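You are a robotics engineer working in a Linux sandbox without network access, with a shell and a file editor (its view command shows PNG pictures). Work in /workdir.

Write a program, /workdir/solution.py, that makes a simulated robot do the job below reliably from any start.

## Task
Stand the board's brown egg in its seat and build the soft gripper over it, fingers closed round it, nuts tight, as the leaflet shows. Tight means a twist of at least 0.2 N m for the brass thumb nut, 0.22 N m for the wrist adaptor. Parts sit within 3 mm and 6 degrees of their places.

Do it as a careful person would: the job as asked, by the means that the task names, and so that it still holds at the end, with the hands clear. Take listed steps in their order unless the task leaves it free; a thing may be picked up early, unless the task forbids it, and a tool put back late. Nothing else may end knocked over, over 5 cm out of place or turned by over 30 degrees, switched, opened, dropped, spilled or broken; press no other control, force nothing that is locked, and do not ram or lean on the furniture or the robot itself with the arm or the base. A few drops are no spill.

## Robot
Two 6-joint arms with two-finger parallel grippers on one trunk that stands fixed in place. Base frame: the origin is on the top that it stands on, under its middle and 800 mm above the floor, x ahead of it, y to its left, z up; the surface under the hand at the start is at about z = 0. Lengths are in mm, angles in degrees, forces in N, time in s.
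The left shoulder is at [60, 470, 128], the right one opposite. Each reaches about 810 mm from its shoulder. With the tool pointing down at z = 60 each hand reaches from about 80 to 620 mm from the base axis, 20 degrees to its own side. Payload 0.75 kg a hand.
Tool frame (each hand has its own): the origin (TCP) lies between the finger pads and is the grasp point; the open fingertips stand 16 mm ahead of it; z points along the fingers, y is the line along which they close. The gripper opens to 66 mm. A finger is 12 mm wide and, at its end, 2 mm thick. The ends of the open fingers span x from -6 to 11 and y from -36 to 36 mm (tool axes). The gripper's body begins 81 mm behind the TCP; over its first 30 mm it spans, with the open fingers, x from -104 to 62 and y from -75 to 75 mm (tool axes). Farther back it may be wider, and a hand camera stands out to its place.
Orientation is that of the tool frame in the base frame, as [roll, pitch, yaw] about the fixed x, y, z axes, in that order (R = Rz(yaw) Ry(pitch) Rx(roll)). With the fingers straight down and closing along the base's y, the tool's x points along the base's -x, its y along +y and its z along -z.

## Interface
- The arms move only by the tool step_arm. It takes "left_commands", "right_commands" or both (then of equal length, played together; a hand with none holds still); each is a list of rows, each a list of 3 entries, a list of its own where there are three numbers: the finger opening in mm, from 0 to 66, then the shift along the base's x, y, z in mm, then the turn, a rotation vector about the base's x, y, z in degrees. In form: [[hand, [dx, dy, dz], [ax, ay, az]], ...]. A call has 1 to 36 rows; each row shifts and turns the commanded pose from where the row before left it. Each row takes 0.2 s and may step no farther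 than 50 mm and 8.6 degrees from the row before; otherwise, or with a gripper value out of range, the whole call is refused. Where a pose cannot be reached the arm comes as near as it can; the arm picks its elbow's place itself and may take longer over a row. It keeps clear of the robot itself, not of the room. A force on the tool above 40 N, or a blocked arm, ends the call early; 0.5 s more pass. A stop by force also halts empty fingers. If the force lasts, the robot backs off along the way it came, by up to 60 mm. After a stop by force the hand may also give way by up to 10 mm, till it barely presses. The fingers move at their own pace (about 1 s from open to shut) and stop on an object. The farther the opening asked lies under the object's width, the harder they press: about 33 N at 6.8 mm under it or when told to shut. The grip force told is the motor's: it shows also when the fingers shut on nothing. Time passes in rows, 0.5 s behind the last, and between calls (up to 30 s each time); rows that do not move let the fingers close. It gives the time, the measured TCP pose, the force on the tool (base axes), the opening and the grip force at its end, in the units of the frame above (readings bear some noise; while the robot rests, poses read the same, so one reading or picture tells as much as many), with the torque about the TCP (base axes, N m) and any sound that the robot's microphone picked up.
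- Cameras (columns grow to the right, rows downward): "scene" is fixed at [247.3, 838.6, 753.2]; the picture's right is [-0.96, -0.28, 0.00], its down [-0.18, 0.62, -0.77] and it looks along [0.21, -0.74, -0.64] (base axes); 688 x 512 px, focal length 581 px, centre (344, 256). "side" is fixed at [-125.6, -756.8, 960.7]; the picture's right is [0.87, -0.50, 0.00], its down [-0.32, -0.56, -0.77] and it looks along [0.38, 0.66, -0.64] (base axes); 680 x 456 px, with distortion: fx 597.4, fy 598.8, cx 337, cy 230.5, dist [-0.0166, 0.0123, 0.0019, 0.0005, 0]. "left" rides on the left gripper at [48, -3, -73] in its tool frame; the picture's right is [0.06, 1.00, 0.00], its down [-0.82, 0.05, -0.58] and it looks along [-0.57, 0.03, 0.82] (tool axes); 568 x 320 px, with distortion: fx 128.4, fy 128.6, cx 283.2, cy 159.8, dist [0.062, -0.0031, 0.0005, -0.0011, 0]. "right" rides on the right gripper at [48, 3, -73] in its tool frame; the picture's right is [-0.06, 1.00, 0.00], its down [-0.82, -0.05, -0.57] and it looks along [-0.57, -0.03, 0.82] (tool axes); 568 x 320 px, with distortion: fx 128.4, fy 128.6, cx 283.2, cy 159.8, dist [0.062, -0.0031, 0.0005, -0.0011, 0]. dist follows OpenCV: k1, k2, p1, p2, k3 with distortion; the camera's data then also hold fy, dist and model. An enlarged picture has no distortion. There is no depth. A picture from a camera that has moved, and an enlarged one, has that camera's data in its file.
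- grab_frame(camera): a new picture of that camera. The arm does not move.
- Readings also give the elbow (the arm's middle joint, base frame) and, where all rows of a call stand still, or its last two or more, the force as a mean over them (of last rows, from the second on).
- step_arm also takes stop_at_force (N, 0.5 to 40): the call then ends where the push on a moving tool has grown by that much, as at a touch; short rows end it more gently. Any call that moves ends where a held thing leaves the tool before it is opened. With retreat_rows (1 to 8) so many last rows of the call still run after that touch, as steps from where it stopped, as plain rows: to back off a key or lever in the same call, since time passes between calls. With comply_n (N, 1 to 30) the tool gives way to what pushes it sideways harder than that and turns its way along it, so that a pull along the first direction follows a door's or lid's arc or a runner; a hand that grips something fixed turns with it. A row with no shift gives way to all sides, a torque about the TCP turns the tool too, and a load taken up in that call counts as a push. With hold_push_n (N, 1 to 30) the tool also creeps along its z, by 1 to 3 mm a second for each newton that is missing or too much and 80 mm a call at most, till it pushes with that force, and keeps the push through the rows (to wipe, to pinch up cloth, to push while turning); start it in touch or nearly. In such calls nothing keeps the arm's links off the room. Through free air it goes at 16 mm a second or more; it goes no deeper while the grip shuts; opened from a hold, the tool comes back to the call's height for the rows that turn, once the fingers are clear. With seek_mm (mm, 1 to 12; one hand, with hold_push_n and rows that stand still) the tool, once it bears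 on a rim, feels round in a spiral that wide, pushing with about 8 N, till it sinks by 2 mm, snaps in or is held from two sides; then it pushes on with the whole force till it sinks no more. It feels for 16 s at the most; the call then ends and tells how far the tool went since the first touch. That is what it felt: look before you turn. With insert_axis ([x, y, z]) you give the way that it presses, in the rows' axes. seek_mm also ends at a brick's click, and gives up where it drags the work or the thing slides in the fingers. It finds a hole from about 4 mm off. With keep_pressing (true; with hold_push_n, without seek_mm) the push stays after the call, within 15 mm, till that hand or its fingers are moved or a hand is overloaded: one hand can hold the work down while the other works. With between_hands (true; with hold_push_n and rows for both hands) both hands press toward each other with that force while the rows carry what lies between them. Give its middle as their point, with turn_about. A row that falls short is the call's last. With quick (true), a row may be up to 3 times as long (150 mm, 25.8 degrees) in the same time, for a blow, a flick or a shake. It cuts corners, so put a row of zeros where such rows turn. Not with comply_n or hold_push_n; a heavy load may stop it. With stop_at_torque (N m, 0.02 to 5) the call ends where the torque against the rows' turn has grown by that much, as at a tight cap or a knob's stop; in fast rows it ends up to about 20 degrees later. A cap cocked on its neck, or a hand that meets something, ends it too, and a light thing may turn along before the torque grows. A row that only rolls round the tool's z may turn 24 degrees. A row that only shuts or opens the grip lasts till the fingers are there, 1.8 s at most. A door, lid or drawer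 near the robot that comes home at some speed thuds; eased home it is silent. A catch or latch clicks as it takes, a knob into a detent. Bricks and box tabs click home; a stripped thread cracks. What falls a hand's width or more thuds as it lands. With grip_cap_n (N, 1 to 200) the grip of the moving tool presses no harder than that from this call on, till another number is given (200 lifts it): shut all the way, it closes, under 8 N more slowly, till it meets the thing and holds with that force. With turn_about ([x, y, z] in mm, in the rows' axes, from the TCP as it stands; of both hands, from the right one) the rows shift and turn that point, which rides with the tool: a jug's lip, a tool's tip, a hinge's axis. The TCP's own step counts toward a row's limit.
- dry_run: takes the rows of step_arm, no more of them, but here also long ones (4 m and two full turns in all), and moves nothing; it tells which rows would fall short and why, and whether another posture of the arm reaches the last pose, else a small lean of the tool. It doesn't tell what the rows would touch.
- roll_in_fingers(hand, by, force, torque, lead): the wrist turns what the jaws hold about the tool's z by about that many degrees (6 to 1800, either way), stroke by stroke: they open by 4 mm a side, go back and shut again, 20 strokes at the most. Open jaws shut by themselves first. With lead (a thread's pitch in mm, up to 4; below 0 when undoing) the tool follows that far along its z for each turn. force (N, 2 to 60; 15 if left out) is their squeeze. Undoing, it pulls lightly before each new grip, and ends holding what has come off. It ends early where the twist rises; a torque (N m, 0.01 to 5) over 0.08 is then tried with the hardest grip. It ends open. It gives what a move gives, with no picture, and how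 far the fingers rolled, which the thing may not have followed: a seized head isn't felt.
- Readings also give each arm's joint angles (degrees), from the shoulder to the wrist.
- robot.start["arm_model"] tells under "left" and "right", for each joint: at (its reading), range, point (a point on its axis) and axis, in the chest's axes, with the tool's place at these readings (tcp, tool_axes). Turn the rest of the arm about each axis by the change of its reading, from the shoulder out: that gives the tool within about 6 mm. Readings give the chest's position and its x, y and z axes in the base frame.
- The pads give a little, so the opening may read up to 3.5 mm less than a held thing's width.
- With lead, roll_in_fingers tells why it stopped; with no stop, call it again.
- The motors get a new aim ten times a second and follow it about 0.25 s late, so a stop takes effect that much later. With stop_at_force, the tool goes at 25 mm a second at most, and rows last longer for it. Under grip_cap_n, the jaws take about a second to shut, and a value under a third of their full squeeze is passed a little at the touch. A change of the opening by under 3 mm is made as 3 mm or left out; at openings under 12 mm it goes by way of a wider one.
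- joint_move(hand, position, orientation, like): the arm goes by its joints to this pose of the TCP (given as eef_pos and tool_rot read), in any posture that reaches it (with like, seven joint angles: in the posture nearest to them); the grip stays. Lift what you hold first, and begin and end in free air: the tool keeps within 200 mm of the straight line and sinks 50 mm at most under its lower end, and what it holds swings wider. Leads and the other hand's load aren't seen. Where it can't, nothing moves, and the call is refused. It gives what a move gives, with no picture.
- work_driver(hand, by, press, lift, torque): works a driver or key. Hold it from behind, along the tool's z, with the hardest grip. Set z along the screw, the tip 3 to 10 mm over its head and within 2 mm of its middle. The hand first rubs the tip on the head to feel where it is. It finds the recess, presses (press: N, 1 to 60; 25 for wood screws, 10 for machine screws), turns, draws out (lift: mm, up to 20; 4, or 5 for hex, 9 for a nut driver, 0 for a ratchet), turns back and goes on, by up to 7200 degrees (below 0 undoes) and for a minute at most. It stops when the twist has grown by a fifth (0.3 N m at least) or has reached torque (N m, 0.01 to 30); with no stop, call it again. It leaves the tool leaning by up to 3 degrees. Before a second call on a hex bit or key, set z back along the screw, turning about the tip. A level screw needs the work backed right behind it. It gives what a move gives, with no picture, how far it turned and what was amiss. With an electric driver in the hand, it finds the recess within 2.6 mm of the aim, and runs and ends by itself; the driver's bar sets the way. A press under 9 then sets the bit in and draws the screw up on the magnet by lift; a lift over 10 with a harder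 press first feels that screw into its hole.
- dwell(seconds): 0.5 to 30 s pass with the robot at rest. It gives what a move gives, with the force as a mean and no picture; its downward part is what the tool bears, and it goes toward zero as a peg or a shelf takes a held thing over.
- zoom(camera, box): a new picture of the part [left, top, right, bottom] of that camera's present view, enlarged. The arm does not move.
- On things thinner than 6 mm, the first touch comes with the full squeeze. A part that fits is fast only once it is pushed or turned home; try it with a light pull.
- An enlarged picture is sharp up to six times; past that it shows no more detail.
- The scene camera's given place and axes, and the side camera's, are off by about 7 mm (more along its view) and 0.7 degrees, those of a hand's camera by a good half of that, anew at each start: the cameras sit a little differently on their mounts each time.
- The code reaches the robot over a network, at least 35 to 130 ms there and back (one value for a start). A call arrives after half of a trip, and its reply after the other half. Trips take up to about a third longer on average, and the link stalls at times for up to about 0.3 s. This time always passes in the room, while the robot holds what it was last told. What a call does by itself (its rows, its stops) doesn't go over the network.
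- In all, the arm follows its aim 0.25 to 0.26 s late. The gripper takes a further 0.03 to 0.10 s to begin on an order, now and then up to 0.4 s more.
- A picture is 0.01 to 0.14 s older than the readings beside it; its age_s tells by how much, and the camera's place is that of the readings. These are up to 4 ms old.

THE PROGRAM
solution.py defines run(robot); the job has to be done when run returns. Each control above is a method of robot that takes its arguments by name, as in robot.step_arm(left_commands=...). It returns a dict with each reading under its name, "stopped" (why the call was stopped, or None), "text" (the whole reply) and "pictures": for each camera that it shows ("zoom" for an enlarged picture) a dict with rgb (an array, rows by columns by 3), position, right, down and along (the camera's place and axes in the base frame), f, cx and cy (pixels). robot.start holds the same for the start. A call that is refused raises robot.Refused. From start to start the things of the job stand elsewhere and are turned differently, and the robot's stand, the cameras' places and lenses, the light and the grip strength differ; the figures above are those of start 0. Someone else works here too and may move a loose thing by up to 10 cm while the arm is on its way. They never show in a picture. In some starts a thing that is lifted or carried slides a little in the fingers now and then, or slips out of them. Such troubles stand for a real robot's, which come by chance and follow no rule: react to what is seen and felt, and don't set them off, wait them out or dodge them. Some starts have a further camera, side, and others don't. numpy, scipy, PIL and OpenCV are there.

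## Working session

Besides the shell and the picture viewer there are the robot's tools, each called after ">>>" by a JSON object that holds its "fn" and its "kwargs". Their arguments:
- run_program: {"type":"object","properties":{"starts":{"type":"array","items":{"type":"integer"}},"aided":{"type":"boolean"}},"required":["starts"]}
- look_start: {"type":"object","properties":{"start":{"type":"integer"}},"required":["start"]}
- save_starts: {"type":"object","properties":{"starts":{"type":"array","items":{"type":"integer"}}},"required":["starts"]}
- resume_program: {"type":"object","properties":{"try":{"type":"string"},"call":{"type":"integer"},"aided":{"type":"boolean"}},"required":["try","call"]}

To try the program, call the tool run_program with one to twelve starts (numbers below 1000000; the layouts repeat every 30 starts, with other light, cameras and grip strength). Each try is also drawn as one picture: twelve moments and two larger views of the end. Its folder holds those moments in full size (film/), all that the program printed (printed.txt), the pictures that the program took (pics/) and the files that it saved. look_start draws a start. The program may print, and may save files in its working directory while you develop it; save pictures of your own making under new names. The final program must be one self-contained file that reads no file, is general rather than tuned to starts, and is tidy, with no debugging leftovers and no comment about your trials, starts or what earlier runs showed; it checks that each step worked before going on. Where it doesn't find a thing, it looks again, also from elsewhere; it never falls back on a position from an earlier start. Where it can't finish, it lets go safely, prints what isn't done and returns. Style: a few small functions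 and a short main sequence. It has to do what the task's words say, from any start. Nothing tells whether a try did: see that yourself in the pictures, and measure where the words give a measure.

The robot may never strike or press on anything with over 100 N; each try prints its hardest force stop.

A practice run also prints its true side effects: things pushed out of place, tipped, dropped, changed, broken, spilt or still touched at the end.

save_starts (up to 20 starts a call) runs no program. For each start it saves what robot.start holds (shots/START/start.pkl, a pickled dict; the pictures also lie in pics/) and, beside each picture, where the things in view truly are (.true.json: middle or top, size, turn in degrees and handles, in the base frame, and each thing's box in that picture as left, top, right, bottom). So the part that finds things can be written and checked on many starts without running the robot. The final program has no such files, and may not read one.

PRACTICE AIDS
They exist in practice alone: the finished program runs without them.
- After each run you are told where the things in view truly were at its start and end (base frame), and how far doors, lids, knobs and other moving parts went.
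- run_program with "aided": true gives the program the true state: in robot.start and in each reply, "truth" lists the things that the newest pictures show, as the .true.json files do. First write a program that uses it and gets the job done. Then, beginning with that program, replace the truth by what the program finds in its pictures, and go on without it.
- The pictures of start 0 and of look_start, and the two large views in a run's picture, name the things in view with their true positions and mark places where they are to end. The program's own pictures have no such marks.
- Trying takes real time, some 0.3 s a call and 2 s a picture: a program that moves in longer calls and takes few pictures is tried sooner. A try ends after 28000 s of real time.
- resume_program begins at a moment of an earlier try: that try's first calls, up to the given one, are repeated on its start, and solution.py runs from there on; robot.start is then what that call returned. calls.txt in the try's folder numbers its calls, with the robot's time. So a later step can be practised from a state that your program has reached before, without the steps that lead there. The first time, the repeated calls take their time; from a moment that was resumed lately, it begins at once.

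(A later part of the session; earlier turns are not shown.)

>>> {"fn": "run_program", "kwargs": {"starts": [0,30]}}

```text
start 0: the program crashed; ended at 54 s after 60 calls; force stops 0; side effects: none; picture: runs/004_start0/film.png
truly, at the start (base frame, mm): egg seat middle [219.0, 205.0, 18.0], turned 95.0 degrees; test egg middle [342.0, 362.0, 51.0], turned 94.0 degrees; gripper palm middle [490.0, 352.0, 52.0], turned -42.0 degrees; bellows finger middle [457.0, -44.0, 109.0], turned 0.0 degrees; seal ring middle [518.0, -156.0, 21.0], turned 102.0 degrees; bellows finger middle [457.0, -100.0, 109.0], turned 0.0 degrees; seal ring middle [413.0, -22.0, 28.0], turned 82.0 degrees; bellows finger middle [457.0, -156.0, 109.0], turned 0.0 degrees; seal ring middle [282.0, 184.0, 28.0], turned -9.0 degrees; air manifold middle [280.0, -65.0, 29.0], turned -90.0 degrees; brass thumb nut middle [347.0, 276.0, 30.0], turned -73.0 degrees; brass thumb nut middle [295.0, 284.0, 30.0], turned -174.0 degrees; brass thumb nut middle [263.0, 66.0, 30.0], turned -74.0 degrees; wrist adaptor middle [302.0, -194.0, 45.0], turned -32.0 degrees; inlet coupling middle [195.0, 256.0, 7.0], turned 111.0 degrees; trial stand middle [376.0, 100.0, 110.0], turned -90.0 degrees
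truly, at the end (base frame, mm): egg seat middle [219.0, 205.0, 18.0], turned 95.0 degrees; test egg middle [342.0, 362.0, 51.0], turned 94.0 degrees; gripper palm middle [490.0, 352.0, 52.0], turned -42.0 degrees; bellows finger middle [457.0, -44.0, 109.0], turned 0.0 degrees; seal ring middle [518.0, -156.0, 21.0], turned 102.0 degrees; bellows finger middle [457.0, -100.0, 109.0], turned 0.0 degrees; seal ring middle [413.0, -22.0, 28.0], turned 82.0 degrees; bellows finger middle [457.0, -156.0, 109.0], turned 0.0 degrees; seal ring middle [282.0, 184.0, 28.0], turned -9.0 degrees; air manifold middle [280.0, -65.0, 29.0], turned -90.0 degrees; brass thumb nut middle [347.0, 276.0, 30.0], turned -73.0 degrees; brass thumb nut middle [295.0, 284.0, 30.0], turned -174.0 degrees; brass thumb nut middle [263.0, 66.0, 30.0], turned -74.0 degrees; wrist adaptor middle [302.0, -194.0, 45.0], turned -32.0 degrees; inlet coupling middle [195.0, 256.0, 7.0], turned 111.0 degrees; trial stand middle [376.0, 100.0, 110.0], turned -90.0 degrees
wall 0.54 t 36.2 [308.4, 267.6, 312.0] [179.0, -1.1, 179.9] [-4.4, 3.6, -5.8] [39.2, -4.4, 0.0, 79.0, -0.1, 106.9, 39.1] None []
z+1 wall 0.64 t 36.9 [308.4, 267.6, 312.1] [179.0, -1.1, 179.9] [-3.6, 3.8, -5.6] [39.2, -4.4, 0.0, 78.9, -0.1, 107.0, 39.1] None []
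rz+1 wall 0.69 t 37.7 [308.2, 267.1, 312.9] [178.9, -1.2, -179.3] [-5.1, 4.7, -5.0] [39.3, -4.3, 0.0, 78.6, 0.0, 107.2, 39.9] None []
rz+1 wall 0.85 t 38.5 [309.2, 266.4, 312.8] [179.1, -0.9, -178.3] [-1.2, 1.0, -1.5] [39.3, -4.2, 0.0, 78.6, 0.0, 106.9, 40.9] None []
rz+1 wall 0.43 t 39.3 [308.3, 266.7, 312.8] [179.0, -1.2, -177.5] [-2.7, 2.5, -3.8] [39.3, -4.2, 0.0, 78.5, 0.1, 107.2, 41.7] None []
rz+1 wall 0.54 t 40.1 [308.6, 267.4, 313.0] [178.9, -1.0, -176.4] [-1.2, 0.8, -1.9] [39.3, -4.2, 0.0, 78.5, -0.1, 107.2, 42.8] None []
rz+1 wall 0.48 t 40.8 [308.1, 267.5, 313.1] [178.8, -1.1, -175.5] [-4.1, 2.9, -3.6] [39.3, -4.2, 0.0, 78.5, -0.1, 107.3, 43.7] None []
rz+1 wall 0.68 t 41.6 [309.7, 266.1, 313.0] [179.2, -0.7, -174.5] [0.1, -0.1, 0.8] [39.3, -4.2, 0.0, 78.5, 0.0, 106.8, 44.7] None []
rx+1 wall 0.67 t 42.3 [309.4, 268.6, 313.2] [178.3, -0.6, -173.9] [-3.4, 4.5, -3.3] [39.3, -4.2, 0.0, 78.5, -0.7, 107.4, 45.2] None []
rx+1 wall 0.59 t 43.2 [308.4, 269.5, 313.0] [177.2, -0.9, -173.9] [-3.9, 4.8, -5.4] [39.7, -3.7, 0.0, 78.0, -1.4, 108.4, 45.3] None []
rx+1 wall 0.80 t 44.0 [308.0, 268.8, 314.0] [176.1, -0.7, -174.1] [-4.5, 4.2, -5.5] [40.4, -3.3, 0.0, 77.4, -2.3, 109.2, 45.5] None []
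rx+1 wall 0.48 t 44.7 [308.3, 268.7, 313.7] [175.5, -0.5, -174.2] [-4.2, 5.5, -5.5] [40.7, -3.1, 0.0, 77.2, -2.9, 109.4, 45.6] None []
rx+1 wall 0.51 t 45.5 [308.6, 268.4, 312.8] [174.1, -0.5, -174.1] [-5.2, 4.7, -6.0] [41.3, -2.3, 0.0, 76.6, -3.8, 110.4, 46.0] None []
rx+1 wall 0.52 t 46.2 [309.0, 268.1, 312.7] [173.2, -0.5, -174.0] [-4.3, 5.3, -5.8] [41.7, -1.8, 0.0, 76.1, -4.5, 111.1, 46.2] None []
long wall 4.46 t 54.0 [308.0, 267.2, 349.5] [173.1, -0.4, -173.7] [-5.5, 4.8, -6.8] [42.0, 0.9, 0.0, 65.4, -4.9, 119.1, 46.0] None []
Traceback (most recent call last):
  File "solution.py", line 23, in run
    t0=time.time(); r=robot.grab_frame(camera=c); print(c,time.time()-t0,r['time'],list(r.keys()))
                                                                         ~^^^^^^^^
KeyError: 'time'

start 30: the program crashed; ended at 57 s after 60 calls; force stops 0; side effects: none; picture: runs/004_start30/film.png
truly, at the start (base frame, mm): egg seat middle [219.0, 205.0, 18.0], turned 95.0 degrees; test egg middle [342.0, 362.0, 51.0], turned 94.0 degrees; gripper palm middle [490.0, 352.0, 52.0], turned -42.0 degrees; bellows finger middle [457.0, -44.0, 109.0], turned 0.0 degrees; seal ring middle [518.0, -156.0, 21.0], turned 102.0 degrees; bellows finger middle [457.0, -100.0, 109.0], turned 0.0 degrees; seal ring middle [413.0, -22.0, 28.0], turned 82.0 degrees; bellows finger middle [457.0, -156.0, 109.0], turned 0.0 degrees; seal ring middle [282.0, 184.0, 28.0], turned -9.0 degrees; air manifold middle [280.0, -65.0, 29.0], turned -90.0 degrees; brass thumb nut middle [347.0, 276.0, 30.0], turned -73.0 degrees; brass thumb nut middle [295.0, 284.0, 30.0], turned -174.0 degrees; brass thumb nut middle [263.0, 66.0, 30.0], turned -74.0 degrees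; wrist adaptor middle [302.0, -194.0, 45.0], turned -32.0 degrees; inlet coupling middle [195.0, 256.0, 7.0], turned 111.0 degrees; trial stand middle [376.0, 100.0, 110.0], turned -90.0 degrees
truly, at the end (base frame, mm): egg seat middle [219.0, 205.0, 18.0], turned 95.0 degrees; test egg middle [342.0, 362.0, 51.0], turned 94.0 degrees; gripper palm middle [490.0, 352.0, 52.0], turned -42.0 degrees; bellows finger middle [457.0, -44.0, 109.0], turned 0.0 degrees; seal ring middle [518.0, -156.0, 21.0], turned 102.0 degrees; bellows finger middle [457.0, -100.0, 109.0], turned 0.0 degrees; seal ring middle [413.0, -22.0, 28.0], turned 82.0 degrees; bellows finger middle [457.0, -156.0, 109.0], turned 0.0 degrees; seal ring middle [282.0, 184.0, 28.0], turned -9.0 degrees; air manifold middle [280.0, -65.0, 29.0], turned -90.0 degrees; brass thumb nut middle [347.0, 276.0, 30.0], turned -73.0 degrees; brass thumb nut middle [295.0, 284.0, 30.0], turned -174.0 degrees; brass thumb nut middle [263.0, 66.0, 30.0], turned -74.0 degrees; wrist adaptor middle [302.0, -194.0, 45.0], turned -32.0 degrees; inlet coupling middle [195.0, 256.0, 7.0], turned 111.0 degrees; trial stand middle [376.0, 100.0, 110.0], turned -90.0 degrees
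wall 0.65 t 38.4 [339.6, 339.3, 310.6] [179.3, -1.4, -180.0] [-3.3, 2.3, -5.6] [25.1, -6.7, 0.0, 81.8, 0.0, 106.6, 25.0] None []
z+1 wall 0.51 t 39.2 [339.5, 339.4, 310.9] [179.3, -1.4, -180.0] [-3.9, 2.6, -5.4] [25.1, -6.7, 0.0, 81.6, 0.0, 106.7, 25.0] None []
rz+1 wall 0.84 t 40.0 [339.5, 339.4, 311.1] [179.3, -1.4, -179.3] [-3.8, 2.5, -4.6] [25.1, -6.7, 0.0, 81.6, 0.0, 106.7, 25.7] None []
rz+1 wall 0.49 t 40.8 [339.6, 339.3, 311.2] [179.3, -1.4, -178.3] [-2.6, 0.7, -3.1] [25.1, -6.7, 0.0, 81.6, 0.0, 106.7, 26.7] None []
rz+1 wall 0.45 t 41.6 [339.7, 339.3, 311.3] [179.3, -1.3, -177.4] [-1.6, 1.9, -2.5] [25.1, -6.7, 0.0, 81.6, 0.0, 106.6, 27.6] None []
rz+1 wall 0.70 t 42.4 [339.8, 339.2, 311.4] [179.3, -1.3, -176.5] [-2.5, 1.7, -2.8] [25.1, -6.7, 0.0, 81.5, 0.0, 106.6, 28.6] None []
rz+1 wall 0.62 t 43.2 [339.8, 339.1, 311.6] [179.3, -1.2, -175.5] [-2.2, 1.4, -2.4] [25.1, -6.7, 0.0, 81.5, 0.0, 106.6, 29.6] None []
rz+1 wall 0.58 t 44.0 [339.9, 339.0, 311.7] [179.2, -1.2, -174.5] [-1.4, 2.3, -3.2] [25.1, -6.7, 0.0, 81.5, 0.0, 106.6, 30.5] None []
rx+1 wall 0.62 t 44.8 [339.5, 341.0, 312.2] [178.6, -1.1, -173.8] [-4.2, 2.8, -5.7] [25.2, -6.6, 0.0, 81.4, -0.7, 107.0, 31.1] None []
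rx+1 wall 0.92 t 45.6 [339.1, 339.8, 312.4] [177.6, -0.9, -174.1] [-4.4, 2.4, -5.1] [26.0, -6.5, 0.0, 81.2, -1.6, 107.3, 31.4] None []
rx+1 wall 0.63 t 46.4 [339.0, 339.9, 312.9] [176.5, -1.0, -174.1] [-5.0, 3.4, -5.6] [26.6, -6.0, 0.0, 80.6, -2.5, 108.2, 31.6] None []
rx+1 wall 0.57 t 47.2 [339.4, 339.9, 312.6] [175.6, -0.8, -174.1] [-5.0, 3.6, -5.7] [27.1, -5.8, 0.0, 80.4, -3.4, 108.4, 31.9] None []
rx+1 wall 0.58 t 48.0 [339.7, 339.9, 312.6] [174.7, -0.5, -174.0] [-4.9, 3.6, -5.3] [27.6, -5.6, 0.0, 80.3, -4.4, 108.6, 32.3] None []
rx+1 wall 0.66 t 48.8 [339.4, 340.2, 313.2] [173.5, -0.5, -174.0] [-4.2, 3.7, -5.5] [28.2, -5.1, 0.0, 79.8, -5.3, 109.4, 32.5] None []
long wall 4.40 t 56.6 [339.7, 338.5, 348.8] [173.5, -0.5, -173.5] [-5.1, 3.4, -6.4] [28.4, -2.5, 0.0, 69.5, -5.7, 117.0, 32.4] None []
Traceback (most recent call last):
  File "solution.py", line 23, in run
    t0=time.time(); r=robot.grab_frame(camera=c); print(c,time.time()-t0,r['time'],list(r.keys()))
                                                                         ~^^^^^^^^
KeyError: 'time'
```

```bash
cd /workdir; ls runs; cat runs/002_start0/printed.txt; head -5 runs/002_start0/calls.txt; head -1 runs/003*/printed.txt
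```

```text
001_start0
004_start0
004_start30cat: runs/002_start0/printed.txt: No such file or directory
head: cannot open 'runs/002_start0/calls.txt' for reading: No such file or directory
head: cannot open 'runs/003*/printed.txt' for reading: No such file or directory
```

```bash
cd /workdir; cut -c1-150 runs/004_start0/printed.txt | head -68; head -5 runs/004_start0/calls.txt; head -1 runs/004_start30/printed.txt; ls runs/004_start0
```

```text
/workdir/runs/004_start0 2 3.13.15 (main, Aug  5 2026, 12:25:43) [GCC 15.3.0] True 1219
still wall 0.50 t 0.8 [312.3, 166.6, 257.8] [178.9, -1.0, 179.9] [-1.9, 2.6, -0.6] [50.3, 8.3, 0.0, 73.7, 0.0, 99.4, 50.1] None []
time: 0.8
left_eef_pos: [312.3, 166.6, 257.8]
left_tool_rot: [178.9, -1.0, 179.9]
left_wrist_force: [-1.9, 2.6, -0.6]
left_mean force: [-1.14, 1.83, -1.22]
left_wrist_torque: [-0.05, -0.05, 0.03]
left_grip_width: 65.9
left_grip_force: 0.0
left_joint angles: [50.3, 8.3, 0.0, 73.7, 0.0, 99.4, 50.1]
left_elbow: [124.8, 391.0, 416.2]
right_eef_pos: [345.1, -65.6, 257.2]
right_tool_rot: [-178.9, -0.9, -179.5]
right_wrist_force: [-4.0, -6.1, -5.0]
right_mean force: [-3.6, -4.93, -3.56]
right_wrist_torque: [0.02, -0.11, -0.02]
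right_grip_width: 65.9
right_grip_force: 0.1
right_joint angles: [54.7, 36.3, 0.0, 29.6, 0.1, 115.5, 54.3]
right_elbow: [190.0, -285.8, 333.9]
left joints allow a turn about the tool's z of: [220.0, -120.0]
chest position: [0.1, 0.0, 127.9]
chest axes: [[1.0, 0.0, 0.0], [0.0, 1.0, 0.0], [0.0, 0.0, 1.0]]
still wall 0.87 t 2.3 [312.4, 166.6, 257.9] [178.9, -0.9, 179.9] [-1.8, 1.2, -2.1] [50.3, 8.3, 0.0, 73.7, 0.0, 99.5, 50.1] None []
up50 wall 0.64 t 3.3 [311.1, 168.4, 306.8] [178.9, -0.9, 179.9] [-5.2, 5.2, -5.9] [50.2, 10.4, 0.0, 61.3, 0.0, 109.8, 50.1] None []
still wall 0.60 t 4.3 [310.9, 168.5, 307.8] [178.8, -1.0, 179.9] [-6.4, 6.7, -6.7] [50.2, 10.5, 0.0, 61.0, 0.0, 110.1, 50.1] None []
y100 wall 0.99 t 5.6 [314.2, 265.5, 309.0] [179.0, -1.1, 179.9] [4.1, -3.5, 5.0] [38.9, -3.4, 0.0, 78.4, -0.1, 106.5, 38.7] None []
still wall 0.92 t 6.6 [313.8, 265.9, 308.9] [179.0, -1.1, 179.8] [5.1, -5.0, 4.0] [38.9, -3.5, 0.0, 78.5, -0.1, 106.5, 38.6] None []
x+1 wall 0.60 t 7.3 [314.2, 265.9, 308.9] [179.0, -1.0, 179.7] [1.6, -2.7, 2.6] [38.9, -3.5, 0.0, 78.5, -0.1, 106.4, 38.5] None []
x+1 wall 0.44 t 8.1 [314.2, 265.9, 308.9] [179.0, -1.0, 179.7] [1.5, -1.1, 2.0] [38.8, -3.5, 0.0, 78.5, -0.1, 106.4, 38.5] None []
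x+1 wall 0.64 t 8.8 [314.2, 265.9, 308.9] [179.0, -1.0, 179.7] [-0.7, -1.1, 0.6] [38.8, -3.5, 0.0, 78.5, -0.1, 106.4, 38.5] None []
x+1 wall 0.73 t 9.6 [314.5, 266.6, 309.4] [179.0, -1.0, 179.7] [-5.4, 3.4, -6.0] [38.7, -3.5, 0.0, 78.4, -0.1, 106.5, 38.4] None []
x+1 wall 0.73 t 10.4 [314.6, 266.6, 309.6] [179.0, -1.0, 179.7] [-5.6, 3.1, -6.0] [38.7, -3.5, 0.0, 78.4, -0.1, 106.5, 38.4] None []
x+1 wall 0.48 t 11.1 [315.3, 266.1, 309.1] [179.0, -1.1, 179.7] [-5.0, 3.3, -5.9] [38.7, -3.3, 0.0, 78.3, -0.1, 106.5, 38.3] None []
x+1 wall 0.69 t 11.9 [316.3, 266.1, 309.7] [179.0, -1.1, 179.7] [-5.9, 3.5, -6.3] [38.6, -3.1, 0.0, 77.9, -0.1, 106.7, 38.2] None []
x+1 wall 0.48 t 12.6 [317.5, 266.3, 309.0] [178.9, -1.2, 179.8] [-5.0, 3.3, -5.0] [38.5, -2.9, 0.0, 77.9, -0.1, 106.7, 38.1] None []
x-1 wall 0.50 t 13.4 [317.6, 266.2, 309.2] [179.0, -1.1, 179.8] [-4.6, 3.5, -5.9] [38.5, -2.9, 0.0, 77.8, -0.1, 106.7, 38.1] None []
x-1 wall 0.45 t 14.2 [317.9, 266.1, 309.3] [179.0, -1.0, 179.8] [0.7, -1.3, 0.8] [38.4, -2.9, 0.0, 77.8, -0.1, 106.6, 38.1] None []
x-1 wall 0.40 t 14.9 [317.9, 266.1, 309.3] [179.0, -1.0, 179.8] [-1.0, -0.9, 0.5] [38.4, -2.9, 0.0, 77.8, -0.1, 106.6, 38.1] None []
x-1 wall 0.44 t 15.7 [317.9, 266.0, 309.2] [179.0, -1.0, 179.8] [3.1, -1.9, 3.2] [38.4, -2.9, 0.0, 77.9, -0.1, 106.5, 38.1] None []
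x-1 wall 0.52 t 16.4 [317.9, 266.0, 309.2] [179.0, -1.0, 179.8] [4.5, -2.2, 4.1] [38.4, -3.0, 0.0, 77.9, -0.1, 106.5, 38.1] None []
x-1 wall 0.77 t 17.2 [317.9, 266.1, 308.9] [179.0, -1.0, 179.9] [4.4, -2.0, 3.2] [38.4, -3.0, 0.0, 78.0, -0.1, 106.5, 38.2] None []
x-1 wall 0.52 t 17.9 [317.1, 265.7, 308.6] [179.0, -1.1, 179.9] [5.4, -3.0, 3.9] [38.6, -3.0, 0.0, 78.0, -0.1, 106.5, 38.4] None []
x-1 wall 0.63 t 18.7 [316.5, 265.8, 308.8] [179.0, -1.1, 179.9] [6.2, -3.3, 5.5] [38.6, -3.1, 0.0, 78.1, -0.1, 106.5, 38.4] None []
x-1 wall 0.43 t 19.5 [315.9, 266.3, 308.8] [179.0, -1.0, 179.9] [6.5, -3.2, 3.9] [38.6, -3.3, 0.0, 78.3, -0.1, 106.5, 38.4] None []
x-1 wall 0.54 t 20.2 [314.1, 266.5, 308.3] [179.0, -1.1, 179.9] [6.2, -3.7, 5.2] [38.8, -3.6, 0.0, 78.8, -0.1, 106.4, 38.6] None []
x-1 wall 0.56 t 21.0 [313.3, 266.2, 308.4] [179.0, -1.1, 179.9] [6.0, -3.5, 3.9] [38.9, -3.6, 0.0, 78.8, -0.1, 106.4, 38.7] None []
x-1 wall 0.52 t 21.8 [311.6, 266.4, 308.8] [179.0, -1.0, 179.9] [6.7, -3.3, 4.3] [39.0, -3.9, 0.0, 79.0, -0.1, 106.4, 38.9] None []
z-1 wall 0.86 t 22.5 [311.6, 266.4, 308.6] [179.0, -1.0, 179.9] [4.3, -3.7, 4.7] [39.1, -3.9, 0.0, 79.1, -0.1, 106.3, 38.9] None []
z-1 wall 0.53 t 23.3 [311.6, 266.3, 308.3] [179.0, -1.0, 179.9] [6.3, -2.8, 4.6] [39.1, -4.0, 0.0, 79.2, -0.1, 106.3, 38.9] None []
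z-1 wall 0.57 t 24.0 [311.6, 266.2, 307.7] [179.0, -1.0, 179.9] [5.1, -3.0, 4.1] [39.1, -4.0, 0.0, 79.3, -0.1, 106.1, 38.9] None []
z-1 wall 0.46 t 24.8 [311.9, 265.8, 305.7] [179.0, -1.1, 179.9] [5.7, -5.4, 4.9] [39.1, -4.0, 0.0, 79.7, -0.1, 105.8, 38.9] None []
z-1 wall 0.48 t 25.5 [311.3, 265.5, 304.9] [179.0, -1.1, 180.0] [6.0, -4.3, 4.6] [39.2, -4.0, 0.0, 80.0, -0.1, 105.6, 39.1] None []
z-1 wall 0.52 t 26.3 [311.1, 265.9, 303.2] [179.0, -1.1, 179.9] [5.9, -4.2, 4.7] [39.2, -4.2, 0.0, 80.5, -0.1, 105.2, 39.1] None []
z-1 wall 0.52 t 27.1 [310.4, 266.2, 302.2] [179.0, -1.1, 179.9] [5.5, -4.2, 4.3] [39.2, -4.4, 0.0, 80.8, -0.1, 105.1, 39.1] None []
z-1 wall 0.89 t 27.8 [310.7, 265.9, 302.1] [179.0, -1.0, 179.9] [3.8, -3.3, 4.1] [39.2, -4.4, 0.0, 80.8, -0.1, 105.0, 39.1] None []
z+1 wall 0.61 t 28.6 [310.6, 266.0, 302.1] [179.0, -1.0, 179.9] [5.2, -3.9, 4.7] [39.2, -4.4, 0.0, 80.8, -0.1, 105.0, 39.1] None []
z+1 wall 0.50 t 29.3 [310.1, 266.3, 302.1] [178.9, -1.1, 179.9] [2.5, -2.2, -0.1] [39.2, -4.4, 0.0, 80.9, -0.1, 105.1, 39.1] None []
z+1 wall 0.66 t 30.1 [309.6, 266.8, 302.1] [178.8, -1.3, 179.9] [0.8, -0.7, -1.8] [39.2, -4.4, 0.0, 80.9, -0.1, 105.3, 39.1] None []
z+1 wall 0.63 t 30.9 [309.1, 267.3, 302.2] [178.7, -1.4, 179.9] [-0.8, 1.1, -3.6] [39.2, -4.4, 0.0, 80.8, -0.1, 105.6, 39.1] None []
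z+1 wall 0.59 t 31.6 [309.0, 267.4, 302.6] [178.7, -1.4, 179.9] [-1.0, 1.6, -4.6] [39.2, -4.4, 0.0, 80.8, -0.1, 105.6, 39.1] None []
z+1 wall 0.70 t 32.4 [309.0, 267.3, 304.6] [178.8, -1.3, 179.9] [-2.4, 2.5, -4.4] [39.2, -4.4, 0.0, 80.4, -0.1, 105.9, 39.1] None []
z+1 wall 0.90 t 33.1 [308.7, 267.3, 305.8] [178.8, -1.3, 179.9] [-1.9, 3.2, -4.6] [39.2, -4.4, 0.0, 80.2, -0.1, 106.1, 39.1] None []
z+1 wall 0.59 t 33.9 [308.7, 267.1, 306.8] [178.8, -1.2, 179.9] [-3.3, 3.6, -5.5] [39.2, -4.4, 0.0, 80.0, -0.1, 106.2, 39.1] None []
z+1 wall 0.53 t 34.6 [308.5, 267.7, 307.4] [178.8, -1.3, 179.9] [-2.7, 3.3, -5.2] [39.2, -4.4, 0.0, 79.9, -0.1, 106.4, 39.1] None []
z+1 wall 0.56 t 35.4 [308.1, 267.8, 308.8] [178.8, -1.3, 179.9] [-2.9, 3.2, -5.0] [39.2, -4.4, 0.0, 79.6, -0.1, 106.6, 39.1] None []
z+1 wall 0.54 t 36.2 [308.4, 267.6, 312.0] [179.0, -1.1, 179.9] [-4.4, 3.6, -5.8] [39.2, -4.4, 0.0, 79.0, -0.1, 106.9, 39.1] None []
1 0.8 s step_arm
2 2.3 s step_arm
3 3.3 s step_arm
4 4.3 s step_arm
5 5.6 s step_arm
/workdir/runs/004_start30 2 3.13.15 (main, Aug  5 2026, 12:25:43) [GCC 15.3.0] True 1227
calls.txt
film
film.png
pics
printed.txt
solution.py
```

```bash
mkdir -p /workdir/dev; cd /workdir/dev; cat > base.py <<'EOF'
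import numpy as np, pickle, time, os
from scipy.spatial.transform import Rotation as Rot
def rv(v): return Rot.from_rotvec(np.radians(v)).as_matrix()
def rvec(R): return np.degrees(Rot.from_matrix(R).as_rotvec())
def rpy(a): return Rot.from_euler('xyz',a,degrees=True).as_matrix()
def pose(R,p):
    T=np.eye(4); T[:3,:3]=R; T[:3,3]=p; return T
DOWN=np.diag([-1.,1,-1])
def ori(yaw,tilt=0,tdir=0):
    """yaw about z, then lean so that fingers point toward azimuth tdir"""
    ax=np.array([np.sin(np.radians(tdir)),-np.cos(np.radians(tdir)),0])
    return rv(ax*tilt)@rv([0,0,yaw])@DOWN
class Dev:
    def __init__(s,robot):
        s.r=robot; s.st=dict(robot.start); s.grip={h:66 for h in('left','right')}; s.shots=[]
    def upd(s,r):
        s.st.update({k:v for k,v in r.items() if k!='pictures'}); return r
    def T(s,h): return pose(rpy(s.st[h+'_tool_rot']),s.st[h+'_eef_pos'])
    def rows(s,h,rows,**k):
        r=None
        for i in range(0,len(rows),36):
            r=s.upd(s.r.step_arm(**{h+'_commands':rows[i:i+36]},**k))
            if r['stopped']: print('STOPPED',r['stopped']); break
        return r
    def goto(s,h,p,R=None,step=40,rstep=8,**k):
        T=s.T(h); d=np.array(p,float)-T[:3,3]; a=rvec(R@T[:3,:3].T) if R is not None else np.zeros(3)
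        n=int(max(1,np.ceil(np.linalg.norm(d)/step),np.ceil(np.linalg.norm(a)/rstep)))
        return s.rows(h,[[s.grip[h],list(d/n),list(a/n)]]*n+[[s.grip[h],[0,0,0],[0,0,0]]],**k)
    def setgrip(s,h,g,**k):
        s.grip[h]=g; return s.rows(h,[[g,[0,0,0],[0,0,0]]],**k)
    def shot(s,cam,box=None,tag=''):
        r=s.r.zoom(camera=cam,box=[float(b) for b in box]) if box is not None else s.r.grab_frame(camera=cam)
        p=dict(r['pictures']['zoom' if box is not None else cam]); p['cam']=cam; p['tag']=tag; p['box']=box
        p['st']={k:v for k,v in s.st.items() if k not in('pictures','text','truth','arm_model')}; p['truth']=r.get('truth')
        s.shots.append(p); return p
    def save(s,name='shots.pkl'):
        pickle.dump(dict(start={k:v for k,v in s.r.start.items()},shots=s.shots),open(name,'wb'))
EOF
cd /workdir; cat > solution.py <<'EOF'
import sys; sys.path.insert(0,'/workdir/dev')
from base import *
def run(robot):
    d=Dev(robot); rng=np.random.default_rng(1)
    t0=time.time()
    d.goto('right',[250,-380,300],ori(0))
    for h,sg in (('left',1),('right',-1)):
        sh=np.array([60,470*sg])
        poses=[]
        for az,rad,z,yaw,tilt in [(-50,400,300,0,0),(-50,400,300,60,0),(-50,400,300,-60,0),(-50,400,300,-110,0),(-50,300,300,-50,0),(-50,300,300,-50,30),(-50,300,300,-50,-20),(-50,500,280,-50,15),(-50,560,280,-50,40),
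              (-50,480,270,20,20),(-25,450,250,-60,0),(-25,450,150,-60,0),(-25,350,150,-60,0),(-25,250,150,-30,0),(-25,250,300,-30,0),(-70,350,300,0,0),(-70,450,200,0,0),(-70,450,130,0,20),(-70,350,130,20,0),(-70,350,300,40,10),(-50,400,300,0,0)]:
            a=np.radians(az*sg); p=[sh[0]+rad*np.cos(a),sh[1]+rad*np.sin(a),z]
            if h=='right' and z<200 and az==-25: p[2]=z
            d.goto(h,p,ori(yaw*sg,tilt,az*sg))
            d.shot(h,tag='full')
            print(h,np.round(p),d.st[h+'_eef_pos'],d.st[h+'_joint angles'],round(time.time()-t0))
        if h=='left':
            d.goto(h,[200,400,300],ori(0))
    d.goto('right',[200,-400,300],ori(0))
    for c in('scene','side'):
        d.shot(c)
    d.save()
EOF
```

```text
(no output)
```

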